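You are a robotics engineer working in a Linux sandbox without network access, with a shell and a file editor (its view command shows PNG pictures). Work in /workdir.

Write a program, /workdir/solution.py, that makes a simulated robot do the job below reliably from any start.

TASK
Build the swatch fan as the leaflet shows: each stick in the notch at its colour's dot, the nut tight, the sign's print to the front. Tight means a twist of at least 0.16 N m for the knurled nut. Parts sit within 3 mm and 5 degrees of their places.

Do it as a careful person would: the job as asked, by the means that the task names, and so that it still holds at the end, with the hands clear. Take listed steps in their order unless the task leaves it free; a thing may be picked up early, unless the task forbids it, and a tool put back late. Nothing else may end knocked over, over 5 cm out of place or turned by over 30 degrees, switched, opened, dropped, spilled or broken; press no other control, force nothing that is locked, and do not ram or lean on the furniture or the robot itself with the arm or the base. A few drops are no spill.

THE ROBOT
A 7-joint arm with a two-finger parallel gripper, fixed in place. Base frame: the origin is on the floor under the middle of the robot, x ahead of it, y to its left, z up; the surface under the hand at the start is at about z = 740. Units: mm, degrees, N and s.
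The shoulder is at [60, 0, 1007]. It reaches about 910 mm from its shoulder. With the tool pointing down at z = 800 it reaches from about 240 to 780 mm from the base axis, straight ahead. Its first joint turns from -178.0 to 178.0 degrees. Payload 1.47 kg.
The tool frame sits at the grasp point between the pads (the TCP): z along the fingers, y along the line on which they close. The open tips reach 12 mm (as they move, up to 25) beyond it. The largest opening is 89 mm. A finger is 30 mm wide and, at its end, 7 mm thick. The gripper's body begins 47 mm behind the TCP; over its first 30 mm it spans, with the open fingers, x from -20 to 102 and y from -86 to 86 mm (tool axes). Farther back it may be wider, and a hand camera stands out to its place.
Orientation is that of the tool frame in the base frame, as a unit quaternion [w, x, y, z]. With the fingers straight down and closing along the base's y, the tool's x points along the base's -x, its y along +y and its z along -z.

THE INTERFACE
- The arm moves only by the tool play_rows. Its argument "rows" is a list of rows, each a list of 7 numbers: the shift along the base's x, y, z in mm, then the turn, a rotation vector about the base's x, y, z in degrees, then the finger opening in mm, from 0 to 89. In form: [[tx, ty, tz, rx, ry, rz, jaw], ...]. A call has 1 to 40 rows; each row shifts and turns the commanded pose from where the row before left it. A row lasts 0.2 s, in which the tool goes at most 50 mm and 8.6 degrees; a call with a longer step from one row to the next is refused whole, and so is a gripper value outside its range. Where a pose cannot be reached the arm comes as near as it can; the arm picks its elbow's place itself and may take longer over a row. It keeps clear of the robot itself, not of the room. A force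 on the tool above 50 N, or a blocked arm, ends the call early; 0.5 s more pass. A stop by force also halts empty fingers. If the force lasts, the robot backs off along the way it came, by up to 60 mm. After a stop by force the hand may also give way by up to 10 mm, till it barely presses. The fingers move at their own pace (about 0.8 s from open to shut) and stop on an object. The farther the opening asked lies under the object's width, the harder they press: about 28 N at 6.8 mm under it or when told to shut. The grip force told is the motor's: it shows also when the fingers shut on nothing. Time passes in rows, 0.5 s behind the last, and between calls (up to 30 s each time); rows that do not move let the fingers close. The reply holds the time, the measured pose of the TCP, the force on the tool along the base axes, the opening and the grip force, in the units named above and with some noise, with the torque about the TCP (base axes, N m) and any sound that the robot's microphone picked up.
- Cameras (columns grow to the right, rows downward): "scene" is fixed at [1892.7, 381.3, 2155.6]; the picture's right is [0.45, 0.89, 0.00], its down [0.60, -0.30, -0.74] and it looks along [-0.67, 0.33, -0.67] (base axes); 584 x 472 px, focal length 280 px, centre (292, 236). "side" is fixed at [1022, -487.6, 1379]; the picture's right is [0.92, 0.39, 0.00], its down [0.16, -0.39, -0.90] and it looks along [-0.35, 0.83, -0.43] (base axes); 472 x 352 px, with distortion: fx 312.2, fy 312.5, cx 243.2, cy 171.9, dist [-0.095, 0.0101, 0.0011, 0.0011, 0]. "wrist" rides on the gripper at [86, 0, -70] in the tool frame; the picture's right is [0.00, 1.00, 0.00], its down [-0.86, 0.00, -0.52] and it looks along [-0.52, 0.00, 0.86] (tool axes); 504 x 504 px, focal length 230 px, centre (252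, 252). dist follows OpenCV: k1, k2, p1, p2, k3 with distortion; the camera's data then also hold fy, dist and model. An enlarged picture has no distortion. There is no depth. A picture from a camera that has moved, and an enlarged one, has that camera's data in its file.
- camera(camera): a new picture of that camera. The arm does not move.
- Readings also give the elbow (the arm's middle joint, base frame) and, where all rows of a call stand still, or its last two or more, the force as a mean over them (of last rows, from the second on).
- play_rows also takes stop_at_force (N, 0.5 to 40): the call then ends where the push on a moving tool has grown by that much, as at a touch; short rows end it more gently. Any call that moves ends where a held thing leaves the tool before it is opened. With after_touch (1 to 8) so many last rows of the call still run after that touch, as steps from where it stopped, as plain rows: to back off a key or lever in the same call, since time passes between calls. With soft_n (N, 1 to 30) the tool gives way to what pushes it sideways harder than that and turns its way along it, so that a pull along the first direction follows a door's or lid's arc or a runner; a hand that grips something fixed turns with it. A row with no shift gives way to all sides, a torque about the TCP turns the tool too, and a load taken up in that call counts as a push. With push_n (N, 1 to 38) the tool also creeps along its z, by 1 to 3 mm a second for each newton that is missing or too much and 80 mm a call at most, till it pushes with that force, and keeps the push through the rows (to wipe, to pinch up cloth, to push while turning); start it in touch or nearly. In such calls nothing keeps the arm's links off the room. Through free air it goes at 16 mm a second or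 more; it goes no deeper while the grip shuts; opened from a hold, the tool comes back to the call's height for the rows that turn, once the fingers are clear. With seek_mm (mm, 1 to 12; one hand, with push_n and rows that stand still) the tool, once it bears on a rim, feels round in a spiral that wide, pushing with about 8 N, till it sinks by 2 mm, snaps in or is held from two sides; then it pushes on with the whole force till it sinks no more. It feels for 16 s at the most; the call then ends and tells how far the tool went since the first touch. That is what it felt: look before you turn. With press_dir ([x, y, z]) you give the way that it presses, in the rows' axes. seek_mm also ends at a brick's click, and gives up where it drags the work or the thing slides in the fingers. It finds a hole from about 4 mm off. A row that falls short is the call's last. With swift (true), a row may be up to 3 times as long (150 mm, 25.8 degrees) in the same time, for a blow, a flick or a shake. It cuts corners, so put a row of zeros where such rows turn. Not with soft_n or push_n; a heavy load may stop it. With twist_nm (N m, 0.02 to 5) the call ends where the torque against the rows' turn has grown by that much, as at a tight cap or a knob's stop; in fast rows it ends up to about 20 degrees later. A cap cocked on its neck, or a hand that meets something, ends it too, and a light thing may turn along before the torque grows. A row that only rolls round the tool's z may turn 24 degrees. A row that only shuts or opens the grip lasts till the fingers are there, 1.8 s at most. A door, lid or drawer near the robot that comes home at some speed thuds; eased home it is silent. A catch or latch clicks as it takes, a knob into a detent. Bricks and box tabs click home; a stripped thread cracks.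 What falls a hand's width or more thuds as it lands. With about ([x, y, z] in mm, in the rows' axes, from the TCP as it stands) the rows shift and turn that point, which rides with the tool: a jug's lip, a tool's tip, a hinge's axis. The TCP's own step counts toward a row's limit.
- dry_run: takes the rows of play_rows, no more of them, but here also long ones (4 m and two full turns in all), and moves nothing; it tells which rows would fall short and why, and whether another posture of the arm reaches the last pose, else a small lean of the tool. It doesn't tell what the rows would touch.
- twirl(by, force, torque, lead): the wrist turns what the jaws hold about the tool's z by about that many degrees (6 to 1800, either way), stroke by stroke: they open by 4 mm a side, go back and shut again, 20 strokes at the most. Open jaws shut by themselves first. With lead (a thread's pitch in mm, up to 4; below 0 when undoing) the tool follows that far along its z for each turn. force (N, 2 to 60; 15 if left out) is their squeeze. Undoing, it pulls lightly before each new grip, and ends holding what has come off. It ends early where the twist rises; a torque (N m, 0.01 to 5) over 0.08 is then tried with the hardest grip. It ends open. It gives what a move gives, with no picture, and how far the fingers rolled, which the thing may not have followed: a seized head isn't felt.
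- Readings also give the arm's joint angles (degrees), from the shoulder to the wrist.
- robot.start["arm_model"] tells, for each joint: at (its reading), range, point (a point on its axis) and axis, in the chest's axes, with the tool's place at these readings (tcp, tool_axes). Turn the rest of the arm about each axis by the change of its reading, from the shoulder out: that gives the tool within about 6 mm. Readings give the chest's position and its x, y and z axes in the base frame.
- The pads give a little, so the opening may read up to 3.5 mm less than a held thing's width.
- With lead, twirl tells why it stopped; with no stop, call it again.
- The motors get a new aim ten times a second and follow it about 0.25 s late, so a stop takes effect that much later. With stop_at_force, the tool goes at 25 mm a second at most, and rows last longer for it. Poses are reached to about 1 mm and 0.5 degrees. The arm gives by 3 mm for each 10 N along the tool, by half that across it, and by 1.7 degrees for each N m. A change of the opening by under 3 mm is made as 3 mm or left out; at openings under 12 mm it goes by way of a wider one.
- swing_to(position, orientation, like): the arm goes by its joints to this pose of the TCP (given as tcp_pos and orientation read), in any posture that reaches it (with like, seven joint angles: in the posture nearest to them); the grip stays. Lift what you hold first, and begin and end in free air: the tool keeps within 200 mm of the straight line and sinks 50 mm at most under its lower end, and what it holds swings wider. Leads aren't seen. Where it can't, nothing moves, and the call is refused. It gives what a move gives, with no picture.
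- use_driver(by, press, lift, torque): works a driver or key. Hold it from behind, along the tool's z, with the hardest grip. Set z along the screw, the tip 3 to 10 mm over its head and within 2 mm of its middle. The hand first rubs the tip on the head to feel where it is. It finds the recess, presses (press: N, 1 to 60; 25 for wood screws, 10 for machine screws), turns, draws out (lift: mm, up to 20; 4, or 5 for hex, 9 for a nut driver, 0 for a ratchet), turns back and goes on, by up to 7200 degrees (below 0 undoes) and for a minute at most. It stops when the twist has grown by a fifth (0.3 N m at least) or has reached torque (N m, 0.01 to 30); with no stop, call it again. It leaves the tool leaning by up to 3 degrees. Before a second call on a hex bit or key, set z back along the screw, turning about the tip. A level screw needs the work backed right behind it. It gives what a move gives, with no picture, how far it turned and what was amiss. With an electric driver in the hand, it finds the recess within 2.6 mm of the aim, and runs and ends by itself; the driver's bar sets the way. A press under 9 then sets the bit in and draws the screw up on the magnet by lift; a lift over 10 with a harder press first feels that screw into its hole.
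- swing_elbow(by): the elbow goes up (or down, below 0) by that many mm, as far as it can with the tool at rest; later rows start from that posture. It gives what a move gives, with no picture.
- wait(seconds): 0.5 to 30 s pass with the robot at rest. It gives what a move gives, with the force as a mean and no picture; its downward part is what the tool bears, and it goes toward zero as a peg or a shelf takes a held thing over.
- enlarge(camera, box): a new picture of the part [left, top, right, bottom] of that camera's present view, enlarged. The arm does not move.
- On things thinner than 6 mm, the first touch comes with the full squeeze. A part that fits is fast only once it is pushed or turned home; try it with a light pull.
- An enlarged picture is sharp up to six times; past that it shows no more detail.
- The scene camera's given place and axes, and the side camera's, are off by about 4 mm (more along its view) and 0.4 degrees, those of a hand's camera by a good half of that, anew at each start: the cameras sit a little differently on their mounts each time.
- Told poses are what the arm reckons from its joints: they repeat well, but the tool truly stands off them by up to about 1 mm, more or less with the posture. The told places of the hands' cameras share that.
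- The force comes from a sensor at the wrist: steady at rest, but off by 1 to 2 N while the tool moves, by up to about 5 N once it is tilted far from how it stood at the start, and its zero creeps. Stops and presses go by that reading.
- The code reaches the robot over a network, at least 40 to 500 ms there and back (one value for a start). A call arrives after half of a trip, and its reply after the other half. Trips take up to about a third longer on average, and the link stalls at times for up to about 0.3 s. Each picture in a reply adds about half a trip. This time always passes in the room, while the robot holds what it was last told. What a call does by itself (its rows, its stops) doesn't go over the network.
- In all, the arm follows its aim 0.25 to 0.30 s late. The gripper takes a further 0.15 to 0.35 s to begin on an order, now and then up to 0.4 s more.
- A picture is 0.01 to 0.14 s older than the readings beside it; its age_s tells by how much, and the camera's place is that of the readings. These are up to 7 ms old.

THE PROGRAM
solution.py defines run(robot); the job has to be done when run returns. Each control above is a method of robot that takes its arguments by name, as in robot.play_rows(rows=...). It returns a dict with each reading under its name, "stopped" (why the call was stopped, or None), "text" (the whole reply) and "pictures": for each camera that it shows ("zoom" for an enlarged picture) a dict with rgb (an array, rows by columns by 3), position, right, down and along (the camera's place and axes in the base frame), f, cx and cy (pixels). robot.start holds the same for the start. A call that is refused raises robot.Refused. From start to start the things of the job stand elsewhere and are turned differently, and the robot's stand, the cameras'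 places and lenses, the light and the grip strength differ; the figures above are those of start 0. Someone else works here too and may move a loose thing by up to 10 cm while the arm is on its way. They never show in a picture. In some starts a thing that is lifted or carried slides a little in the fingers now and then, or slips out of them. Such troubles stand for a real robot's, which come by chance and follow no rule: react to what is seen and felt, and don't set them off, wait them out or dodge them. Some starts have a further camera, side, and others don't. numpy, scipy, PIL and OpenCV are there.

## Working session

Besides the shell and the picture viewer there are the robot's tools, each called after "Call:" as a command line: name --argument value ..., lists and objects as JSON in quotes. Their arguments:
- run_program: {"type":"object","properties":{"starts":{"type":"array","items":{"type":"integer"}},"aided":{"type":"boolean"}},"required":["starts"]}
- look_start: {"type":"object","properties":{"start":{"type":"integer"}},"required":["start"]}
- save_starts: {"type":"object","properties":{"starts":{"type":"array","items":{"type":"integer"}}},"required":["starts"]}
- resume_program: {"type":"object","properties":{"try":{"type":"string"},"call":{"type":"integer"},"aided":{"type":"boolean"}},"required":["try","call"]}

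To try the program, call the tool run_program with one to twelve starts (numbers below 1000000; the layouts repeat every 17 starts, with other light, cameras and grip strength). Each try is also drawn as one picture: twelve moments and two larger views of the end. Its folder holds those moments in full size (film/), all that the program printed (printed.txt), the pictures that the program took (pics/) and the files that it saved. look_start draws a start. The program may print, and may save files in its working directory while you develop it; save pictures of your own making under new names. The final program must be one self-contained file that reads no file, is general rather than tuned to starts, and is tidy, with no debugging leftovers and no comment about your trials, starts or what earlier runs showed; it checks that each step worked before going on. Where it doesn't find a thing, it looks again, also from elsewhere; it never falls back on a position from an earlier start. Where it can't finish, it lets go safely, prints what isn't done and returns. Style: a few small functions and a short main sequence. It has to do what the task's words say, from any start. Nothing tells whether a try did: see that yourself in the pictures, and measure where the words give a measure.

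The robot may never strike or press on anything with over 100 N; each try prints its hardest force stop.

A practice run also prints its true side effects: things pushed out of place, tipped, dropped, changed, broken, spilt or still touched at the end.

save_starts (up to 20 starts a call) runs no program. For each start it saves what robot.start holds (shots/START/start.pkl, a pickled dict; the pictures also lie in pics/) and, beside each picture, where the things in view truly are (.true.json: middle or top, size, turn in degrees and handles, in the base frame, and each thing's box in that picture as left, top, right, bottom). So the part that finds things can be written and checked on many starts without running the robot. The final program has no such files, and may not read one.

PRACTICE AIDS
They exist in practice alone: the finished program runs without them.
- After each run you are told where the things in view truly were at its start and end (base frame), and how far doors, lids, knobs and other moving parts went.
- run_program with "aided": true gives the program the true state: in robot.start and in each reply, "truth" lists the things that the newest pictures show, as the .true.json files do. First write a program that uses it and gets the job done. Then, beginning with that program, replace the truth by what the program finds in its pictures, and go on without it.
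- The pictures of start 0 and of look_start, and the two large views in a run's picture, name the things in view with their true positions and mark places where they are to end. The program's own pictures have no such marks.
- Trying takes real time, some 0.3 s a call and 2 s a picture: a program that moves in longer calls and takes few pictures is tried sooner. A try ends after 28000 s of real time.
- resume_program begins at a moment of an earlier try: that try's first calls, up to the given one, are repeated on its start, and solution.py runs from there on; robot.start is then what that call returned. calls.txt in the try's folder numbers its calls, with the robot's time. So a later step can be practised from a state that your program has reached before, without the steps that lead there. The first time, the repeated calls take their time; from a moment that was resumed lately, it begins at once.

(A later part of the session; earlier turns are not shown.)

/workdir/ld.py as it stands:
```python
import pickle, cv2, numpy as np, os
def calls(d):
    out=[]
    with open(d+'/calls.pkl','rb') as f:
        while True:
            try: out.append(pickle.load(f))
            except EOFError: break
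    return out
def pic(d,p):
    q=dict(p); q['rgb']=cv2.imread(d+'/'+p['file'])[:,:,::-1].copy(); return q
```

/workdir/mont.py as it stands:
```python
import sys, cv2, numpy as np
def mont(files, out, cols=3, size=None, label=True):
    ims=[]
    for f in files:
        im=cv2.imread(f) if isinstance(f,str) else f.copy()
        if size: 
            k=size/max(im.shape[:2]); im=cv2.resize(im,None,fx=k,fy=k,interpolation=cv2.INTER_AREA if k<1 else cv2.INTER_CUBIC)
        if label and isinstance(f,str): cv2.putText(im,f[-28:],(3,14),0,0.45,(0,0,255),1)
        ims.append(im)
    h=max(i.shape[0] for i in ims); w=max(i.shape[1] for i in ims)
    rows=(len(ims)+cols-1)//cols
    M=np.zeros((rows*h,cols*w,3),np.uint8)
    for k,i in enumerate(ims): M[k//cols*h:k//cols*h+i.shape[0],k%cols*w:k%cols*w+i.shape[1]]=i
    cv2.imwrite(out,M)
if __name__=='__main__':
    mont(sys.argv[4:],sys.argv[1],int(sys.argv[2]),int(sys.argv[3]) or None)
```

```bash
cd /workdir && cat src/i_mount.py src/j_run.py src/rec.py src/z_main.py; cat t30.py t34.py t38.py mkres.py
```

```text
# ------------------------------------------------------------------ building

Part = namedtuple("Part", "name kind bottom notch")     # bottom: the height of its underside over the plate
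STICKS = [Part(f"the {colour} stick", STICK, SEAT + 4 * notch, notch) for notch, colour in enumerate(COLOURS)]
STACK = [Part("the collar", COLLAR, 0, None), *STICKS, Part("the cover disc", DISC, 60, None),
         Part("the washer", WASHER, 65, None), Part("the nut", NUT, 74, None)]
NUT_DOWN = 67.2


def seat_of(bench, part, bottom):
    """The pose of a part over its place, with its underside that high; a ring is turned as suits the wrist."""
    top = bottom + part.kind.height
    if part.kind is SIGN:
        return bench.stand @ frame((0, SLOT_Y, top))
    if part.kind is STICK:
        return bench.stand @ level((0, 0, top), notch_angle(part.notch))
    outward = bench.arm.outward(bench.stand) - bearing(bench.stand[:3, 0])
    return bench.stand @ level((0, 0, top), next(yaw for yaw in (90, 130, 50, 170, 10) if abs((yaw - outward) % 360 - 180) < 130))


def hand_for(bench, part, bottom):
    return seat_of(bench, part, bottom) @ np.linalg.inv(bench.held.grip)


def seated(bench, part):
    """Whether the camera sees a part in its place."""
    arm, kind, seat = bench.arm, part.kind, seat_of(bench, part, part.bottom)
    above = hand_at((*carry(seat, (52 if kind is STICK else 0, 0, 0))[:2], bench.travel), bearing(seat[:3, 0]))
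    if np.linalg.norm((arm.pose - above)[:3, 3]) > 15:
        arm.swing(above)
    view = bench.look(carry(seat, kind.middle), kind.size + 10)
    shape = kind.shape[np.linalg.norm(kind.shape[:, :2], axis=1) > (12 if kind is STICK else 5)]    # the post hides a hole, and eyes look alike
    fits = [fit([view], shape, seat @ frame((x, 0, 0)), (1, 1, 1, 1, 1, 0 if kind in RINGS else 2), 1.5) for x in (0, -0.8, 0.8)]
    pose, share = max(fits, key=lambda result: result[1])
    off = np.linalg.inv(seat) @ pose  #DEV
    log('  seated', round(share, 2), off[:3, 3], turn_between(np.eye(4), off), kind is STICK and notch_for(view, pose, bench.tints))  #DEV
    return share > 0.35 and np.linalg.norm((pose - seat)[:3, 3]) < 2.5 and np.linalg.norm(turn_between(seat, pose)) < 4


def onto_post(bench, part):
    """Brings the hole of what the hand holds over the post, and a little way down it."""
    arm = bench.arm
    for _ in range(4):
        if apart(arm.pose[:3, 3], hand_for(bench, part, POST)[:3, 3]) > 3 or arm.pose[2, 3] > bench.travel + 30:
            arm.swing(hand_for(bench, part, POST + 16))
        measure_held(bench)
        if not check_stand(bench, (0, -10, 0)):
            continue
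        if arm.move(hand_for(bench, part, POST + 8), pace=4) and arm.move(hand_for(bench, part, POST + 3), pace=2.5):
            arm.move(hand_for(bench, part, POST - 6), pace=1, touch=2.5)
        reached = arm.pose[2, 3] - hand_for(bench, part, POST)[2, 3]
        log('  entry', round(reached, 1), arm.pose[:3, 3] - hand_for(bench, part, POST - 6)[:3, 3], arm.reading['force'])  #DEV
        if reached < -3.5:
            return
        arm.move(shifted(arm.pose, z=16 - reached), pace=5)
    raise Trouble("its hole does not find the post")


def thread(bench, part):
    """Slides a part down the post, and lets it go when the fingertips or the part itself are just over its place."""
    arm, kind = bench.arm, part.kind
    fetch(bench, kind, part.notch)
    onto_post(bench, part)
    end = hand_for(bench, part, part.bottom + max(TIP - bench.held.grip[2, 3] - kind.height, 0) + 0.5)
    end[2, 3] = max(end[2, 3], bench.stand[2, 3] + POST - 47 + 2)          # the gripper's body stays over the post
    if arm.pose[2, 3] > end[2, 3] + 9:
        arm.move(shifted(end, z=8), pace=5, touch=6)
    left = arm.ease_to(end, 3)
    log('  down', arm.pose[:3, 3] - end[:3, 3], arm.reading['force'])  #DEV
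    if holding(bench, kind) and left > 3.5:
        raise Trouble("it does not go down to its place")
    release(bench)


def before_slot(bench, part):
    """Holds the sign a little in front of its slot, and measures the stand from there."""
    arm = bench.arm
    for _ in range(3):
        if arm.pose[2, 3] > bench.travel - 10:
            arm.swing(hand_for(bench, part, POST + 16))
        arm.move(shifted(hand_for(bench, part, SLOT_RIM + 22), *(-14 * bench.stand[:3, 1])), pace=5, touch=5)
        if check_stand(bench, (0, -40, 0)):
            return
    raise Trouble("the slot cannot be made out")


def feel_sign(bench, part):
    """Sets the sign lightly on the slot's front wall, which tells how deep it sits in the fingers."""
    arm = bench.arm
    lower = arm.feel(shifted(hand_for(bench, part, SLOT_RIM), *(-5.5 * bench.stand[:3, 1])), 12)
    log('  feel', round(lower, 1))  #DEV
    arm.move(shifted(arm.pose, z=8), pace=4)
    if lower < -6:
        raise Trouble("it does not meet the slot's wall")
    bench.held = bench.held._replace(grip=np.linalg.inv(arm.pose) @ shifted(arm.pose @ bench.held.grip, z=-lower))


def into_slot(bench, part):
    """Stands the sign in its slot; where it meets the rim, it tries a little farther along."""
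    arm = bench.arm
    fetch(bench, SIGN)
    before_slot(bench, part)
    feel_sign(bench, part)
    for along in (0, 0, 1, -1, 0, 2, -2):
        before_slot(bench, part)
        measure_held(bench)
        for bottom, pace, touch in ((SLOT_RIM + 9, 4, 5), (SLOT_RIM + 3, 2.5, 5), (-1, 1, 3)):
            arm.move(shifted(hand_for(bench, part, bottom), *(along * bench.stand[:3, 0])), pace=pace, touch=touch)
        left = arm.pose[2, 3] - hand_for(bench, part, 0)[2, 3]
        log('  slot', round(left, 1), arm.pose[:3, 3] - hand_for(bench, part, 0)[:3, 3], arm.reading['force'], arm.reading['torque'])  #DEV
        if left < 5:
            return release(bench)
        arm.move(shifted(arm.pose, z=8), pace=4)
    raise Trouble("it does not find the slot")


def build_in(bench, part):
    """Puts one part in its place, and makes sure that it is there."""
    dropped_there = bench.last_place is not None and not bench.held and apart(bench.last_place, carry(seat_of(bench, part, 0), part.kind.middle)) < 20
    if not (dropped_there and seated(bench, part)):
        (into_slot if part.kind is SIGN else thread)(bench, part)
        if not seated(bench, part):
            raise Trouble("it is not seen in its place")
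    bench.fanned += part.kind is STICK


def tighten(bench, nut):
    """Turns the nut down the post till the wrist feels the twist, and sees that it has come down on the washer."""
    arm, tight = bench.arm, nut._replace(bottom=NUT_DOWN)
    bottom = next((bottom for bottom in (nut.bottom, nut.bottom - 3, NUT_DOWN) if seated(bench, nut._replace(bottom=bottom))), None)
    if bottom is None:
        raise Trouble("the nut is not seen on the post")
    seat = seat_of(bench, nut, bottom)
    hand = hand_at(carry(seat, (0, 0, TIP - NUT.bite + 1)), bearing(seat[:3, 0]))
    arm.swing(hover(bench, hand))
    arm.grip(opening(NUT))
    if not reach_down(bench, NUT, hand):
        raise Trouble("something is in the fingers' way")
    for _ in range(5):
        arm.reading = bench.robot.twirl(by=1800, force=15, torque=TWIST, lead=1.0)
        if stop := arm.reading["stopped"]:
            break
    arm.grip(opening(NUT))
    arm.rise(bench.travel)
    if "torque asked for" not in str(stop):
        raise Trouble(stop or "the twist does not rise")
    if not seated(bench, tight):
        raise Trouble("the nut is not seen down on the washer")


# ------------------------------------------------------------------ the job

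def recover(bench):
    """After a trouble: gets clear, sets down what the fingers still hold, and looks where that is now."""
    arm, held = bench.arm, bench.held
    if held and arm.reading["grip_width"] < arm.jaw + 0.7:
        bench.last_place, bench.held = carry(arm.pose @ held.grip, held.kind.middle), None
    arm.rise(bench.travel + 20)
    if bench.held and held.kind is not SIGN:
        set_aside(bench)
    elif bench.last_place is not None and not bench.held:
        bench.look_over(bench.last_place, (-1, 0, 1))


def attempt(bench, name, step, *details):
    """Does a step, and begins it anew after a trouble; False if it never works."""
    bench.last_place, bench.shunned = None, []
    log('==', name)  #DEV
    for again in range(8):
        try:
            if again:
                recover(bench)
            step(bench, *details)
            checkpoint(bench, name)  #DEV
            return True
        except (Trouble, bench.robot.Refused) as trouble:
            print(f"Trouble with {name}: {trouble}")
            log('TROUBLE', name, trouble)  #DEV
    return False


def leave(bench):
    """Sets down what the hand still holds, and takes the open hand up and clear."""
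    try:
        if bench.held:
            bench.arm.rise(bench.travel + 20)
            set_aside(bench)
    except (Trouble, bench.robot.Refused) as trouble:
        print(f"Trouble with setting a part down: {trouble}")
    bench.arm.rise(bench.travel + 80)
    if not bench.held:
        bench.arm.grip(89)




import pickle as _pk, time as _tm
_LOG=open('log.txt','w')
def log(*a): print(*a,file=_LOG,flush=True)
class Rec:
    def __init__(s,r):
        s.r=r; s.start=r.start; s.Refused=r.Refused; s.n=0; s.f=open('calls.pkl','wb'); s.t0=_tm.time(); s.dump('start',{},r.start)
    def dump(s,name,kw,out):
        o=dict(out); o['pictures']={}
        for k,v in out.get('pictures',{}).items():
            fn=f'p{s.n:04d}_{k}.png'; cv2.imwrite(fn,v['rgb'][:,:,::-1]); o['pictures'][k]={**{a:b for a,b in v.items() if a!='rgb'},'file':fn}
        _pk.dump((s.n,name,kw,o),s.f); s.f.flush()
    def __getattr__(s,name):
        def call(**kw):
            s.n+=1
            short={k:(v if k!='rows' else (len(v),np.round(np.sum(v,0)[:6],1).tolist(),v[-1][6])) for k,v in kw.items() if k not in('orientation','like','position','camera')}
            try: out=getattr(s.r,name)(**kw)
            except s.Refused as e: log(f'#{s.n}',name,kw if name=='swing_to' else short,'REFUSED',e); raise
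            s.dump(name,kw,out)
            if 'tcp_pos' in out:
                extra=[l for l in out['text'].split('\n') if l.split(':')[0] not in('time','tcp_pos','orientation','force','mean force','torque','grip_width','finger_force','joint angles','elbow','chest position','chest axes',"joints allow a turn about the tool's z of")]
                log(f'#{s.n}',f"{out['time']}s/{_tm.time()-s.t0:.0f}",name,short,out['tcp_pos'],[int(j) for j in out['joint angles']],'F',out['force'],'w',out['grip_width'],out['finger_force'],' | '.join(extra)[:400])
            else: log(f'#{s.n}',name,short)
            return out
        return call
def checkpoint(bench,name):
    _pk.dump({k:getattr(bench,k) for k in ('mount','table','stand','tints','free_places','emptied','fanned','sweeps')}|{'held':bench.held and (bench.held.kind.name,)+tuple(bench.held[1:]),'jaw':bench.arm.jaw,'ov':[v.n for v in bench.views]},open(f'ck{bench.robot.n}.pkl','wb')); log('==',name,'@',bench.robot.n)
_pic=Bench.picture
def _picture(s,*a):
    v=_pic(s,*a); v.n=s.robot.n; return v
Bench.picture=_picture
def restore(robot,d,n,state=None):
    d='/workdir/runs/'+d; cs=[]
    with open(d+'/calls.pkl','rb') as f:
        while True:
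            try: cs.append(_pk.load(f))
            except EOFError: break
    def pic(p): return dict(p,rgb=cv2.imread(d+'/'+p['file'])[:,:,::-1].copy())
    now=robot.wait(seconds=0.5); st=dict(cs[0][3]); st['pictures']={k:pic(v) for k,v in st['pictures'].items()}
    robot.start=st; b=Bench(robot)
    state=state or _pk.load(open(f'{d}/ck{n}.pkl','rb'))
    for k in ('mount','table','stand','tints','free_places','emptied','fanned','sweeps'): setattr(b,k,state.get(k,getattr(b,k)))
    for m,name,kw,o in cs:
        if 'tcp_pos' in o: b.arm.reading=o
        if m in state.get('ov',()): b.views.append(view_of(pic(o['pictures']['zoom']),b.arm.pose,max(b.arm.reading['grip_width'],0),b.mount)); b.views[-1].n=m
    b.arm.reading=now; b.arm.jaw=state['jaw']
    if state['held']: b.held=Held({k.name:k for k in (COLLAR,STICK,DISC,WASHER,NUT,SIGN)}[state['held'][0]],*state['held'][1:])
    return b
np.set_printoptions(precision=2,suppress=True,linewidth=170,legacy='1.25')
def snap(bench):
    if 'side' in bench.robot.start['pictures']:
        p=bench.robot.start['pictures']['side']; d=bench.arm.pose[:3,3]-p['position']; z=d@p['along']; u=d@p['right']/z*p['f']+p['cx']; v=d@p['down']/z*p['f']+p['cy']
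        try: bench.robot.enlarge(camera='side',box=[int(u-45),int(v-45),int(u+45),int(v+45)])
        except Exception as e: log(e)
def run(robot):
    robot = Rec(robot)  #DEV
    bench = Bench(robot)
    steps = [("the stand", measure_stand), *[(part.name, build_in, part) for part in STACK],
             ("tightening the nut", tighten, STACK[-1]), ("the sign", build_in, Part("the sign", SIGN, 0, None))]
    while steps and attempt(bench, *steps[0]):
        steps.pop(0)
    leave(bench)
    print("Not done: " + ", ".join(step[0] for step in steps) if steps else "The swatch fan is built.")
from dv import *
import glob,re
def state(d,n):
    ks=sorted(int(re.search(r'ck(\d+)',f).group(1)) for f in glob.glob(f'runs/{d}/ck*.pkl')); k=max(k for k in ks if k<n)
    return pickle.load(open(f'runs/{d}/ck{k}.pkl','rb'))
if __name__=='__main__':
  ims=[]
  for d,n,kind in (('017_start37',171,COLLAR),('017_start47',417,NUT)):
    st=state(d,n); v=views_of('runs/'+d,st['mount'],(n,))[n]
    for strewn in (False,True):
        t=time.time(); f=sorted(find(v,kind,st['table'],strewn),key=lambda x:-x[0])
        print(d,strewn,round(time.time()-t,1),[(round(float(s),2),p[:3,3].round().tolist(),round(slant(p))) for s,p in f[:4]], st['stand'][:3,3])
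        ims.append(draw(v,[(kind.shape,p) for s,p in f[:4]],1))
  mont(ims,'v/a.png',4)
from t30 import *
def cases():
    out=[]
    for d,mid,lo,hi in (('013_start3',(52,557,750),0,30),('016_start37',(52,557,750),0,30),('017_start37',(52,557,750),0,30),('021_start54',(52,557,750),0,30),
                    ('013_start7',(348,207,751),0,30),('016_start41',(348,207,751),0,30),('021_start58',(348,207,751),0,30),
                    ('021_start54',(245,331,750),168,175),('021_start54',(245,331,750),240,265),('017_start37',(441,310,764),170,172),('017_start39',(564,313,764),55,58)):
        try: st=state(d,max(lo,90))
        except Exception as e: print(d,e); continue
        ns=[n for n,name,kw,o in calls('runs/'+d) if name=='enlarge' and lo<=n<=hi and kw['box'][2]-kw['box'][0]>200]
        if lo==0: ns=ns[:16]
        out.append((d,np.array(mid,float),st,list(views_of('runs/'+d,st['mount'],ns).values())))
    return out
if __name__=='__main__':
  ims=[]
  for d,mid,st,vs in cases():
    for v in vs:
        if v.shows(circle_on(frame(mid),14)):
            rests=[level(mid,yaw)@frame(turn=(0,90,0))@frame((0,0,6)) for yaw in range(0,360,15)]
            p,s=max((fit([v],COLLAR.shape,r,(4,4,4,10,10,0)) for r in rests),key=lambda r:r[1])
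            e=v.pose[:3,3]-mid
            ims.append(cv2.resize(draw(v,[],1,f'{d[1:3]}_{d[9:]} {v.n} {s:.2f} f{abs(e@p[:3,2])/np.linalg.norm(e):.2f} g{int(grey_with_bore(v,COLLAR,p))}',(mid,28)),(200,200)))
  print(len(ims)); mont(ims,'v/a.png',9)
from t34 import *
import dv,sys
W=float(sys.argv[1]); FACE=sys.argv[2]; BORE=float(sys.argv[3])
src=open('src/d_view.py').read(); a=src.index('def matches'); b=src.index('def best_turn')
exec(src[a:b].replace('< 0.25 * np.linalg.norm(sight)',f'< {FACE} * np.linalg.norm(sight)'),dv.__dict__)
sheen=np.vstack([rim(arc(11,count=56),-12*sh,W/4) for sh in (0.2,0.4,0.6,0.8)]); sheen[:,3:6]=(0,0,1); sheen[:,9:12]=0
sh=COLLAR.shape.copy(); sh[np.linalg.norm(sh[:,:2],axis=1)<5,12]*=BORE
MARK=np.vstack([sh,sheen])
def agree(v,p):
    e=visible(MARK,p,v.pose[:3,3]); px,nn=v.outline(e,p); return (sample(edges_in(v).lines,px[None])[0]*doubled(nn)).sum(1)@e[:,12]/e[:,12].sum()
for d,mid,st,vs in cases():
    out=[]
    for v in vs:
        z=st['table']+(13 if mid[2]<760 else 13); above=v.from_above(z,1.0)
        rests=[level((0,0,z),yaw)@frame(turn=(0,tilt,0)) for tilt in (25,45,67,90) for yaw in range(0,360,20)]
        for k,(pl,g) in enumerate(dv.matches(above,MARK,rests,8)):
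                p,s=fit([v],COLLAR.shape,g,(4,4,4,10,10,0))
                m=carry(p,COLLAR.middle)
                if np.linalg.norm(p[:2,3])<240 or np.linalg.norm(p[:2,3]-(60,0))>850: continue
                col=v.colour(circle_on(frame(m),5)); sat=np.ptp(col)/col.mean()
                out.append((agree(above,g),s,agree(above,p),m,slant(p),apart(v.on_plane(v.pixels(m),mid[2]),mid)<9,k,sat,v.n))
    out.sort(key=lambda x:-x[0]); f=lambda o:f'{o[0]:.2f},{o[2]:.2f},{o[1]:.2f} k{o[6]} t{o[4]:.0f} s{o[7]:.2f}'
    if out: print(d,'TRUE',[f(o) for o in out if o[5]][:3],'\n      FALSE',[f(o)+str(o[3][:2].round().astype(int)) for o in out if not o[5] and o[7]<0.15][:3],flush=True)
import sys,glob,re,os
d,call,name=sys.argv[1],int(sys.argv[2]),sys.argv[3]; count=int(sys.argv[4]) if len(sys.argv)>4 else 1
ck=max(k for k in (int(re.search(r'ck(\d+)',f).group(1)) for f in glob.glob(f'runs/{d}/ck*.pkl')) if k<=call)
open('mains/res.py','w').write(f'''

def run(robot):
    robot = Rec(robot)
    bench = restore(robot, {d!r}, {ck})
    bench.arm.jaw = bench.arm.reading['grip_width']
    steps = [*[(part.name, build_in, part) for part in STACK], ("tightening the nut", tighten, STACK[-1]), ("the sign", build_in, Part("the sign", SIGN, 0, None))]
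    i = [s[0] for s in steps].index({name!r}); first=[{call!=ck}]
    def step(bench, *a):
        if first and first.pop():
            bench.last_place = carry(bench.arm.pose, (0, 0, 20)); raise Trouble('resumed')
        return steps[i][1](bench, *a)
    ok = attempt(bench, steps[i][0], step, steps[i][2])
    for s in steps[i+1:i+{count}]: ok = ok and attempt(bench, *s)
    leave(bench); print(ok)
''')
os.system('./build.sh mains/res.py')
```

```bash
cd /workdir && cat lg.sh hands.py; ls runs | tail -15; for s in 56 63 52 67; do echo "== $s"; grep -n "TROUBLE" runs/021_start$s/log.txt; done
```

```text
#!/bin/sh
# lg.sh run from-pattern lines
sed -n "/$2/,\$p" runs/$1/log.txt | head -${3:-30} | sed -E 's/stop_at_force/saf/; s/play_rows //; s/, -?0\.[0-4], -?0\.[0-4], -?0\.[0-4]\]/]/; s/\[-?[0-9]+, -?[0-9]+, -?[0-9]+, -?[0-9]+, -?[0-9]+, -?[0-9]+, -?[0-9]+\] //; s/the force on the tool changed by as much.*/touch/; s/.rows.: //; s/s\/[0-9]+ /s /; s/enlarge.*/pic/' | cut -c1-${4:-170}
import sys
from dv import *
d,a,b=sys.argv[1],int(sys.argv[2]),int(sys.argv[3])
for n,name,kw,o in calls('runs/'+d):
    if a<=n<=b and 'tcp_pos' in o and (len(sys.argv)>4 or o.get('stopped')):
        p=pose_of(o); print(n,name,'tips',carry(p,(0,0,TIP)),'yaw',round(bearing(p[:3,1])-90),'lean',round(slant(p)),'w',o['grip_width'],'F',o['force'],o['torque'],str(o.get('stopped'))[:20])
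017_start47
017_start50
018_start46
019_start46
020_start36
021_start52
021_start53
021_start54
021_start56
021_start58
021_start61
021_start63
021_start64
021_start65
021_start67
== 56
352:TROUBLE the blue stick something is in the fingers' way
== 63
589:TROUBLE the nut its hole does not find the post
680:TROUBLE the sign it slipped from the fingers
== 52
56:TROUBLE the collar the fingers missed it
488:TROUBLE the cover disc it slipped from the fingers
== 67
35:TROUBLE the stand it is no longer where it was seen
```

```bash
cd /workdir && cat dv.py stats.py; ls runs/021_start63 | grep -v "^p0\|^ck" ; ls runs/021_start63/film
```

```text
import pickle, cv2, numpy as np, sys, time
from ld import calls, pic
from mont import mont
import glob
for f in sorted(glob.glob('/workdir/src/[a-y]_*.py')): exec(compile(open(f).read(),f,'exec'))
CAM=np.eye(4); CAM[:3,3]=(86,0,-70); CAM[:3,:3]=Rotation.from_matrix(np.array([[0,1,0],[-0.8572,0,-0.515],[-0.515,0,0.8572]]).T).as_matrix()
def old(f,mount,jaw=0):
    d=pickle.load(open(f,'rb')); told=frame(d['position']); told[:3,:3]=np.array([d['right'],d['down'],d['along']]).T
    return view_of(d,told@np.linalg.inv(CAM),jaw,mount)
def pose_of(o):
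    p=frame(o['tcp_pos']); p[:3,:3]=Rotation.from_quat(np.roll(o['orientation'],-1)).as_matrix(); return p
def views_of(d,mount,only=None):
    out={}; last=None
    for n,name,kw,o in calls(d):
        if 'tcp_pos' in o: last=o
        if name=='enlarge' and (only is None or n in only):
            v=view_of(pic(d,o['pictures']['zoom']),pose_of(last),last['grip_width'],mount); v.hand=pose_of(last); v.n=n; out[n]=v
    return out
def draw(v,items,k=1,text='',crop=None):
    im=np.clip(v.rgb,0,255).astype(np.uint8)[:,:,::-1].copy(); im[v.clear==0]=im[v.clear==0]//2+np.array([60,0,0],np.uint8)
    im=cv2.resize(im,None,fx=k,fy=k,interpolation=cv2.INTER_CUBIC)
    for shape,pose in items:
        px,_=v.outline(visible(shape,pose,v.pose[:3,3]),pose)
        for p in px: cv2.circle(im,tuple(np.rint(np.clip((p+.5)*k-.5,-999,9999)*16).astype(int)),14,(0,0,255),-1,cv2.LINE_AA,4)
    if crop is not None:
        c=(v.pixels(crop[0])+.5)*k; r=int(crop[1]*v.scale(crop[0])*k); im=cv2.getRectSubPix(im,(2*r,2*r),(float(c[0]),float(c[1])))
        im=cv2.resize(im,(300,300))
    cv2.putText(im,text,(3,14),0,0.45,(0,255,0),1)
    return im
def truth(d,first=True):
    th={}
    for n,name,kw,o in calls(d):
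        t=o.get('truth',[]); t=t if isinstance(t,list) else t.get('things',[])
        for x in t:
            if not first or x['name'] not in th: th[x['name']]=x
    return th
np.set_printoptions(precision=2,suppress=True,linewidth=170)
def offsets(v,shape,pose,reach):
    e,spots,n,st=trace(v,shape,pose,reach)
    p0=v.pixels(carry(pose,e[:,:3])); p1=v.pixels(carry(pose,e[:,:3]+0.1*e[:,6:9]))
    gain=((p1-p0)*n).sum(1)*10
    return e,((spots-p0)*n).sum(1)/gain,st
import sys,re,glob,numpy as np
for d in sys.argv[1:]:
    L=[l for l in open(d+'/log.txt').read().split('\n') if l and not l.startswith('#')]
    print('-----',d); cur=None; rows={}
    for l in L:
        if l.startswith('==') and '@' not in l: cur=l[3:].replace('the ','').replace(' stick',''); rows[cur]=[]
        w=l.split()
        if w[0]=='guess': rows[cur].append('g'+w[1][1:])
        elif w[0]=='sight':
            m=re.search(r'\[\((-?[0-9.]+),',l); rows[cur].append('s'+(m.group(1)[1:] if m else '-'))
        elif w[0]=='held':
            v=np.array(re.findall(r'-?\d+\.\d*(?:e[-+]?\d+)?',l),float); rows[cur].append(f'h{w[1][1:]}'+(f'{v[1:].round(1).tolist()}' if abs(v[1:4]).max()>1.5 or abs(v[4:]).max()>2 else ''))
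        elif w[0]=='stand' and l.startswith(' '): rows[cur].append('S'+w[1][1:])
        elif w[0] in('entry','slot'): rows[cur].append('e'+w[1])
        elif w[0]=='down':
            v=np.array(re.findall(r'-?\d+\.\d*(?:e[-+]?\d+)?',l),float); rows[cur].append(f'd{v[2]:.1f}')
        elif w[0]=='seated':
            v=np.array(re.findall(r'-?\d+\.\d*(?:e[-+]?\d+)?',l),float); rows[cur].append(f'ok{w[1][1:]}'+(f'{v[1:].round(1).tolist()}' if abs(v[1:4]).max()>1.3 or abs(v[4:]).max()>1.5 else ''))
        elif w[0]=='TROUBLE': rows[cur].append('!'+' '.join(w[-4:])+'!')
        elif w[0]=='calib': rows[cur].append('c'+w[1][1:4])
    for k,v in rows.items(): print(f'{k[:7]:7s}',' '.join(v)[:260])
calls.pkl
calls.txt
film
film.png
log.txt
pics
printed.txt
solution.py
00_0s.png
01_45s.png
02_94s.png
03_139s.png
04_195s.png
05_278s.png
06_347s.png
07_477s.png
08_670s.png
09_825s.png
10_1012s.png
11_1179s.png
```

```bash
cd /workdir && ./lg.sh 021_start63 "== the nut$" 200 190 | grep -v "pic$"
```

```text
== the nut
guess 0.88 [462.19 181.42 764.61] 0 True
#397 764.2s swing_to {} [462.4, 181.2, 875.0] F [-0.8, -0.4, 0.1] w 24.8 0.1 
#398 765.8s {(2, [0.0, 0.0, 0.0], 37.8)} [462.1, 181.5, 875.0] F [-0.8, -0.7, -0.2] w 37.6 0.1 
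sight nut None [462.2  181.4  757.61] [(0.89, array([462.56, 180.07, 763.03]), 0.0, 0)]
#400 769.9s {(15, [0.5, -1.4, -72.8], 37.8), 'saf': 5} [462.0, 179.5, 801.3] F [-1.1, -0.9, -0.1] w 37.6 0.0 
#401 773.6s {(15, [0.6, 0.6, -23.1], 37.8), 'saf': 3} [462.4, 179.7, 779.1] F [-0.9, -0.8, -0.3] w 37.6 0.0 
#402 775.7s {(2, [0.0, 0.0, 0.0], 17.8)} [462.4, 179.7, 779.3] F [-1.0, -0.7, -0.1] w 25.2 27.7 
#403 777.3s {(4, [0.0, 0.0, 16.0], 17.8)} [462.0, 179.6, 795.1] F [-1.3, -0.8, -0.3] w 25.2 27.0 
#404 778.6s {(3, [-0.2, 0.3, 84.0], 17.8)} [461.8, 179.8, 878.8] F [-1.2, -1.0, -0.1] w 25.2 27.7 
#405 782.2s swing_to {} [360.2, 392.2, 880.7] F [-0.9, -0.8, -0.1] w 25.2 27.4 
  held 0.87 [-0.22  0.02 -0.03] [0.   0.48 0.  ]
  stand 0.45 [-0.25 -0.01  0.  ] 0.15
#408 784.2s {(3, [-0.2, -0.5, -8.5, 0.0, -0.5, 0.2], 17.8)} [360.0, 391.3, 871.6] F [-1.1, -0.7, -0.3] w 25.2 27.4 
#409 785.4s {(2, [-0.0, 0.4, -4.4], 17.8)} [360.1, 391.7, 867.6] F [-1.1, -0.7, 0.0] w 25.2 26.7 
#410 787.0s {(10, [-0.1, -0.0, -9.4, -0.2, 0.1, -0.5], 17.8), 'saf': 2.5} [360.1, 391.8, 865.2] F [-1.1, -0.8, 0.1] w 25.2 27.5 stopped in row 5: touch
  entry 1.0 [0.13 0.12 6.99] [-1.1, -0.8, 0.1]
#411 788.6s {(4, [0.0, 0.0, 15.0], 17.8)} [359.8, 391.5, 880.8] F [-1.1, -0.8, -0.3] w 25.2 27.4 
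  held 0.9 [ 0.2  -0.1   0.19] [-0.    0.07 -0.  ]
  stand 0.41 [ 0.33 -0.18  0.  ] -0.04
#414 790.6s {(3, [0.3, 0.1, -8.8], 17.8)} [360.0, 391.9, 872.0] F [-1.1, -0.9, -0.1] w 25.2 27.3 
#415 791.8s {(2, [0.1, -0.3, -5.0], 17.8)} [360.2, 391.6, 866.4] F [-0.8, -0.7, -0.3] w 25.2 27.5 
#416 793.3s {(9, [-0.1, 0.0, -8.4], 17.8), 'saf': 2.5} [360.2, 392.1, 865.0] F [-1.3, -0.5, 0.2] w 25.2 27.2 stopped in row 4: touch
  entry 1.0 [0.11 0.49 6.97] [-1.3, -0.5, 0.2]
#417 794.9s {(4, [0.0, 0.0, 15.0], 17.8)} [360.0, 391.5, 880.6] F [-1.2, -0.6, -0.4] w 25.2 26.9 
  held 0.9 [ 0.03  0.05 -0.14] [-0.   -0.05  0.  ]
  stand 0.44 [-0.12  0.07  0.  ] 0.06
#420 796.9s {(3, [-0.0, 0.1, -8.4], 17.8)} [360.1, 391.4, 872.1] F [-1.0, -0.7, -0.3] w 25.2 27.5 
#421 798.1s {(2, [-0.1, 0.2, -4.9], 17.8)} [360.1, 391.3, 866.5] F [-1.1, -0.9, 0.0] w 25.2 27.2 
#422 799.7s {(9, [-0.1, 0.3, -8.3], 17.8), 'saf': 2.5} [360.2, 391.5, 865.2] F [-1.1, -0.7, 0.1] w 25.2 28.0 stopped in row 4: touch
  entry 1.0 [ 0.24 -0.14  7.04] [-1.1, -0.7, 0.1]
#423 801.0s {(3, [0.0, 0.0, 15.0], 17.8)} [360.1, 391.1, 879.9] F [-1.0, -0.8, -0.3] w 25.2 27.5 
  held 0.88 [0.04 0.19 0.16] [0.   0.21 0.  ]
  stand 0.41 [-0.11  0.05  0.  ] -0.02
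#426 802.9s {(2, [-0.4, 0.4, -7.9], 17.8)} [359.3, 392.2, 872.5] F [-1.1, -0.8, 0.0] w 25.2 27.0 
#427 804.3s {(3, [0.4, -0.7, -5.5], 17.8)} [360.3, 391.2, 867.1] F [-0.9, -0.8, 0.2] w 25.2 26.9 
#428 806.0s {(10, [-0.6, 0.3, -9.1], 17.8), 'saf': 2.5} [359.7, 391.3, 864.7] F [-1.0, -1.0, -0.2] w 25.2 26.8 stopped in row 4: touch
  entry 0.7 [-0.05 -0.19  6.7 ] [-1.0, -1.0, -0.2]
#429 807.5s {(4, [0.0, 0.0, 15.3], 17.8)} [359.7, 390.8, 880.1] F [-1.4, -0.6, -0.3] w 25.2 27.3 
TROUBLE the nut its hole does not find the post
#430 808.5s {(1, [0.0, 0.0, 15.0], 17.8)} [359.8, 391.5, 895.7] F [-1.0, -0.6, -0.2] w 25.2 26.9 
#431 811.1s swing_to {} [284.1, 428.5, 935.4] F [-1.2, -0.7, -0.2] w 25.2 26.6 
#432 817.4s {(28, [0.1, -0.1, -137.4], 17.8), 'saf': 5} [284.6, 428.5, 798.0] F [-1.2, -0.8, 0.0] w 25.2 27.1 
#433 820.4s {(11, [-0.4, -0.1, -16.0], 17.8), 'saf': 3} [284.5, 428.6, 785.0] F [-1.0, -0.9, 0.4] w 25.2 27.0 stopped in row 11: touch
#434 822.0s {(2, [0.0, 0.0, 0.0], 37.8)} [284.6, 428.6, 785.1] F [-1.1, -0.9, 0.1] w 37.2 0.1 
#435 823.3s {(3, [0.0, 0.0, 12.0], 37.8)} [284.5, 428.3, 797.3] F [-1.0, -0.7, -0.2] w 37.2 0.1 
#436 824.6s {(3, [0.0, 0.0, 77.8], 37.8)} [283.7, 428.0, 874.6] F [-0.9, -0.4, -0.3] w 37.2 0.1 
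#437 825.8s {(2, [0.0, 0.0, 40.3], 37.8)} [284.0, 428.5, 915.4] F [-1.1, -0.9, 0.1] w 37.2 0.0 
#438 827.8s {(2, [0.0, 0.0, 0.0], 0.0)} [284.1, 428.6, 915.3] F [-0.8, -0.7, 0.0] w 0.0 20.8 
#439 829.6s swing_to {} [248.0, 357.6, 989.8] F [-1.0, -1.0, 0.3] w 0.0 20.5 
guess 1.3 [284.26 428.62 765.9 ] 0 True
#441 834.1s swing_to {} [284.0, 428.8, 874.7] F [-1.0, -1.0, 0.0] w 0.0 20.8 
#442 836.1s {(2, [0.0, 0.0, 0.0], 37.8)} [284.0, 428.8, 874.9] F [-1.0, -0.8, 0.1] w 38.0 0.0 
#444 839.1s swing_to {} [284.2, 428.8, 874.7] F [-0.7, -0.7, 0.2] w 38.0 0.1 
sight nut None [284.26 428.62 758.9 ] [(0.85, array([284.89, 428.47, 768.26]), 140.4, 0), (0.85, array([284.88, 428.48, 768.3 ]), 40.1, 0)]
#446 842.7s swing_to {} [284.9, 428.6, 874.8] F [-1.0, -0.9, -0.3] w 38.0 0.1 
#447 846.2s {(14, [-0.0, -0.1, -67.3], 37.8), 'saf': 5} [285.3, 428.6, 807.6] F [-1.0, -0.9, -0.2] w 38.0 0.2 
#448 850.2s {(16, [-0.4, -0.1, -24.1], 37.8), 'saf': 3} [285.0, 428.0, 783.5] F [-0.8, -0.8, 0.1] w 38.0 0.0 
#449 852.5s {(2, [0.0, 0.0, 0.0], 17.8)} [285.1, 428.0, 783.8] F [-0.8, -0.7, 0.1] w 26.0 27.4 
#450 854.0s {(4, [0.0, 0.0, 16.0], 17.8)} [285.0, 428.9, 800.4] F [-1.0, -0.9, -0.3] w 26.0 27.2 
#451 855.4s {(3, [0.0, -0.2, 78.7], 17.8)} [284.9, 427.6, 878.4] F [-0.7, -0.7, -0.3] w 26.0 27.1 
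#452 856.5s swing_to {} [360.9, 391.8, 879.9] F [-0.2, -0.5, 0.3] w 26.0 26.9 
  held 0.88 [-1.42 -0.23  0.21] [0.   0.43 0.  ]
  stand 0.4 [ 0.15 -0.1   0.  ] 0.02
#455 858.5s {(3, [0.5, -0.0, -8.7, -0.0, -0.7, -0.1], 17.8)} [360.2, 391.8, 870.0] F [-0.8, -0.7, -0.2] w 26.0 27.7 
#456 859.7s {(2, [1.2, -0.0, -3.8], 17.8)} [362.0, 391.9, 867.0] F [-1.1, -0.9, -0.1] w 26.0 27.5 
#457 861.6s {(10, [-0.6, -0.1, -9.8], 17.8), 'saf': 2.5} [361.4, 391.7, 864.3] F [-1.4, -0.8, 0.8] w 26.0 27.4 stopped in row 6: touch
  entry 1.1 [ 0.03 -0.08  7.05] [-1.4, -0.8, 0.8]
#458 863.0s {(3, [0.0, 0.0, 14.9], 17.8)} [361.4, 392.1, 879.5] F [-0.8, -0.8, -0.4] w 26.0 27.6 
  held 0.87 [0.89 0.25 0.47] [-0.   -0.09  0.  ]
  stand 0.43 [-0.05  0.06  0.  ] -0.03
#461 865.0s {(3, [-0.9, -0.5, -8.7], 17.8)} [360.6, 391.4, 870.6] F [-0.7, -0.6, -0.1] w 26.0 27.6 
#462 866.1s {(2, [-0.1, 0.2, -4.8], 17.8)} [360.9, 391.1, 866.4] F [-0.7, -0.9, 0.1] w 26.0 27.2 
#463 868.9s {(10, [-0.4, 0.5, -9.6, 0.1, -0.6, 0.1], 17.8), 'saf': 2.5} [359.8, 391.4, 857.3] F [-1.1, -1.1, 0.2] w 26.0 27.0 stopped in row 10: touch
  entry -5.5 [-0.65 -0.21  0.52] [-1.1, -1.1, 0.2]
#464 870.0s {(1, [0.7, 0.2, -0.0], 17.8), 'saf': 3} [359.8, 391.4, 857.3] F [-1.1, -1.3, 0.2] w 26.0 26.7 stopped in row 1: touch
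  down [-0.65 -0.21  0.02] [-1.1, -1.3, 0.2]
#465 871.8s {(2, [0.0, 0.0, 0.0], 32.8)} [359.7, 391.7, 857.5] F [-1.0, -0.7, -0.1] w 32.8 0.1 
#466 873.1s {(3, [0.0, 0.0, 12.0], 32.8)} [359.8, 392.4, 869.5] F [-1.0, -0.9, -0.1] w 32.8 0.0 
#467 874.1s {(1, [0.0, 0.0, 5.6], 32.8)} [359.7, 391.8, 875.2] F [-1.0, -0.8, -0.1] w 32.8 0.0 
  seated 0.95 [-0.32  0.04 -0.15] [0.17 0.15 0.  ] False
== the nut @ 468
== tightening the nut
  seated 0.95 [-0.3  -0.   -0.06] [0.16 0.19 0.  ] False
#470 875.8s swing_to {} [359.9, 391.7, 875.1] F [-0.6, -0.6, -0.1] w 32.8 0.0 
#471 877.3s {(2, [0.0, 0.0, 0.0], 37.8)} [359.9, 391.8, 875.1] F [-0.8, -0.8, -0.3] w 38.0 0.1 
#472 878.4s {(2, [-0.1, -0.1, 7.0], 37.8), 'saf': 5} [360.0, 391.6, 882.3] F [-0.7, -0.7, -0.3] w 38.0 0.0 
#473 882.4s {(16, [-0.2, 0.1, -24.2], 37.8), 'saf': 3} [359.7, 391.0, 858.2] F [-0.8, -0.9, 0.1] w 38.0 0.1 
#474 948.5s twirl {'by': 1800, 'force': 15, 'torque': 0.25, 'lead': 1.0} [359.6, 391.6, 855.5] F [-0.8, -0.9, -0.1] w 38.8 0.1 fingers rolled: 1190.0 | strokes: 7
#475 1011.6s twirl {'by': 1800, 'force': 15, 'torque': 0.25, 'lead': 1.0} [360.0, 391.7, 853.4] F [-0.4, -0.6, -0.1] w 38.8 0.0 fingers rolled: 890.0 | strokes: 6
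#476 1036.3s twirl {'by': 1800, 'force': 15, 'torque': 0.25, 'lead': 1.0} [360.0, 391.4, 853.1] F [-0.6, -0.7, 0.1] w 39.2 0.1 fingers rolled: 114.0 | strokes: 3 | stopped: the twist at the 
#477 1037.5s {(2, [0.0, 0.0, 0.0], 37.8)} [360.0, 391.4, 853.1] F [-0.5, -0.7, 0.1] w 39.2 0.1 
#478 1038.5s {(1, [0.0, 0.0, 22.0], 37.8)} [359.8, 391.1, 875.6] F [-0.8, -0.9, 0.0] w 39.2 0.0 
  seated 0.96 [-0.04 -0.38  0.74] [ 0.    0.15 -0.  ] False
== tightening the nut @ 479
== the sign
guess 0.97 [309.94 360.01 781.75] 0 True
#480 1072.6s swing_to {} [339.5, 323.1, 875.3] F [-0.9, -0.9, 0.2] w 39.2 0.1 
#481 1074.2s {(2, [0.0, 0.0, 0.0], 16.0)} [339.8, 322.8, 875.3] F [-0.7, -1.1, 0.4] w 16.4 0.0 
#483 1077.5s swing_to {} [340.3, 322.8, 875.4] F [-0.7, -1.2, 0.2] w 16.4 0.1 
sight sign None [309.92 360.03 766.75] [(0.4, array([312.64, 354.58, 782.38]), 128.6, 2), (0.4, array([312.65, 354.58, 782.4 ]), 128.6, 2)]
#485 1079.7s {(2, [0.0, 0.0, 39.5], 16.0)} [339.5, 322.4, 915.1] F [-1.2, -1.0, 0.3] w 16.4 0.1 
#486 1081.2s {(2, [0.0, 0.0, 0.0], 0.0)} [339.4, 322.6, 914.9] F [-1.0, -1.2, 0.3] w 0.0 20.5 
#487 1082.7s swing_to {} [263.7, 293.9, 989.8] F [-0.9, -1.3, -0.2] w 0.0 20.3 
guess 0.9 [548.06 103.5  783.41] 0 True
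#489 1086.9s swing_to {} [407.1, 198.2, 932.8] F [-0.9, -0.7, 0.0] w 0.0 20.1 
#490 1088.4s swing_to {} [548.4, 103.0, 873.9] F [-1.0, -1.1, -0.2] w 0.0 19.9 
#491 1090.0s {(2, [0.0, 0.0, 0.0], 16.0)} [548.3, 104.1, 875.5] F [-0.8, -0.7, -0.5] w 16.0 0.1 
#493 1093.3s swing_to {} [548.4, 104.4, 875.6] F [-0.9, -0.9, 0.2] w 16.0 0.0 
sight sign None [548.01 103.58 768.41] [(0.92, array([547.66, 103.05, 781.48]), 138.1, 0), (0.92, array([547.66, 103.05, 781.48]), 138.1, 0)]
#495 1097.0s swing_to {} [547.7, 103.5, 874.8] F [-0.6, -0.4, 0.4] w 16.0 0.0 
#496 1100.0s {(11, [-0.0, -0.5, -54.1], 16.0), 'saf': 5} [547.6, 103.3, 820.9] F [-0.9, -0.7, 0.5] w 16.0 0.0 
#497 1104.5s {(19, [0.1, -0.3, -29.2], 16.0), 'saf': 3} [547.7, 102.8, 792.6] F [-1.1, -0.8, 0.4] w 16.0 0.0 
#498 1106.2s {(2, [0.0, 0.0, 0.0], 0.0)} [547.7, 102.8, 792.6] F [-1.1, -0.7, 0.4] w 4.0 25.6 
#499 1107.9s {(4, [0.0, 0.0, 16.0], 0.0)} [547.7, 102.9, 808.8] F [-1.1, -1.0, 0.1] w 0.0 22.9 stopped in row 4: the held thing left the tool; the commanded pose is now the measured one
TROUBLE the sign it slipped from the fingers
#500 1109.2s {(3, [0.0, 0.0, 86.3], 0.0)} [547.5, 103.0, 895.3] F [-0.9, -0.7, -0.1] w 0.0 23.0 
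#501 1110.2s {(1, [0.0, 0.0, 19.6], 0.0)} [547.1, 102.7, 914.7] F [-0.9, -0.8, 0.2] w 0.0 22.9 
#502 1111.3s {(2, [0.0, 0.0, 0.0], 0.0)} [547.3, 102.8, 914.5] F [-1.1, -1.1, 0.2] w 0.0 22.3 
#503 1113.2s swing_to {} [474.0, 16.3, 952.3] F [-0.9, -1.4, 0.1] w 0.0 23.1 
#504 1114.9s swing_to {} [400.5, -70.7, 989.8] F [-1.6, -1.5, 0.2] w 0.0 22.9 
#506 1116.9s swing_to {} [469.3, 87.2, 989.7] F [-0.7, -1.0, 0.1] w 0.0 22.9 
#508 1118.8s swing_to {} [341.8, 203.6, 990.2] F [-1.3, -1.9, 0.1] w 0.0 22.8 
guess 1.0 [547.39 102.91 783.91] 0 True
#510 1124.7s swing_to {} [445.1, 152.8, 932.5] F [-1.2, -1.6, 0.1] w 0.0 22.3 
#511 1126.2s swing_to {} [547.8, 102.8, 875.3] F [-0.9, -1.0, 0.4] w 0.0 22.2 
#512 1127.7s {(2, [0.0, 0.0, 0.0], 16.0)} [547.9, 102.6, 875.3] F [-1.1, -0.9, 0.5] w 16.0 0.1 
#514 1131.0s swing_to {} [548.0, 103.0, 875.2] F [-0.7, -1.1, 0.3] w 16.0 0.1 
sight sign None [547.4  102.9  768.91] [(0.93, array([547.23, 102.99, 781.81]), 138.1, 0), (0.92, array([547.23, 102.98, 781.82]), 138.1, 0)]
#516 1134.8s swing_to {} [547.6, 103.3, 875.3] F [-0.8, -1.2, 0.3] w 16.0 0.1 
#517 1137.8s {(11, [-0.4, -0.3, -54.3], 16.0), 'saf': 5} [547.0, 103.1, 821.1] F [-1.0, -1.1, 0.3] w 16.0 0.0 
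#518 1142.3s {(19, [0.2, -0.1, -29.1], 16.0), 'saf': 3} [547.3, 103.0, 792.6] F [-0.8, -0.9, 0.5] w 16.0 0.1 
#519 1144.1s {(2, [0.0, 0.0, 0.0], 0.0)} [547.2, 103.0, 792.5] F [-0.8, -1.0, 0.6] w 4.0 26.0 
#520 1145.7s {(4, [0.0, 0.0, 16.0], 0.0)} [547.5, 102.9, 808.8] F [-0.9, -1.0, 0.2] w 4.0 25.8 
#521 1147.1s {(3, [0.1, -0.8, 85.3], 0.0)} [546.6, 102.4, 894.3] F [-0.8, -0.9, 0.1] w 4.0 25.5 
#522 1149.2s swing_to {} [312.9, 354.5, 894.1] F [-0.7, -1.2, 0.1] w 4.0 25.7 
#523 1152.8s {(14, [-10.9, -8.9, -63.5], 0.0), 'saf': 5} [301.3, 346.1, 831.6] F [-0.9, -0.9, 0.1] w 4.0 25.6 
  stand 0.37 [-0.16 -0.48  0.  ] -0.09
#525 1154.5s {(3, [7.1, 4.4, -11.0], 0.0), 'saf': 3} [309.3, 350.3, 820.0] F [-0.7, -1.1, 0.3] w 4.0 25.4 
#526 1159.8s {(40, [-0.9, 0.2, -23.4], 0.0), 'saf': 2.5} [309.0, 350.5, 808.7] F [-0.9, -1.1, 1.1] w 4.0 25.4 stopped in row 23: touch
  feel 0.5
#527 1161.0s {(2, [0.0, 0.0, 8.0], 0.0)} [308.9, 350.3, 816.0] F [-0.6, -1.1, 0.2] w 4.0 26.0 
#528 1162.5s {(4, [-7.1, -5.1, 15.1], 0.0), 'saf': 5} [302.0, 345.4, 831.6] F [-0.7, -1.3, 0.2] w 4.0 25.6 
  stand 0.34 [ 0.05 -0.14  0.  ] -0.02
  held 0.71 [-0.15 -0.15  0.  ] [0.17 0.35 0.05]
#531 1165.0s {(5, [11.0, 8.4, -13.5, -0.7, 0.3, -0.1], 0.0), 'saf': 5} [312.7, 353.9, 818.3] F [-0.6, -1.4, 0.4] w 4.0 25.4 
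#532 1166.3s {(3, [0.3, -0.1, -6.2], 0.0), 'saf': 5} [312.6, 353.4, 811.3] F [-0.7, -1.1, 0.2] w 4.0 25.9 
#533 1169.9s {(14, [0.4, 0.4, -13.2], 0.0), 'saf': 3} [313.3, 354.5, 800.4] F [-1.4, -1.6, 2.4] w 4.0 25.6 
  slot 1.3 [0.34 0.66 1.3 ] [-1.4, -1.6, 2.4] [0.22, -0.22, -0.01]
#534 1172.0s {(2, [0.0, 0.0, 0.0], 11.0)} [311.1, 352.8, 799.4] F [-5.2, -5.4, 3.6] w 10.0 0.1 
#535 1173.3s {(3, [0.0, 0.0, 12.0], 11.0)} [313.2, 353.7, 810.7] F [-0.6, -1.1, 0.0] w 10.8 0.1 
#536 1174.7s {(3, [0.0, 0.0, 64.4], 11.0)} [313.0, 353.7, 875.8] F [-0.6, -1.3, 0.4] w 10.8 0.1 
  seated 0.89 [-0.16  0.01 -0.44] [-0.03 -0.03  0.15] False
== the sign @ 537
#538 1176.5s {(3, [0.0, 0.0, 79.3], 11.0)} [312.7, 353.6, 954.7] F [-0.6, -1.1, 0.0] w 10.8 0.1 
#539 1178.6s {(2, [0.0, 0.0, 0.0], 89.0)} [312.8, 353.8, 955.0] F [-0.9, -1.2, 0.2] w 88.8 0.0 
```

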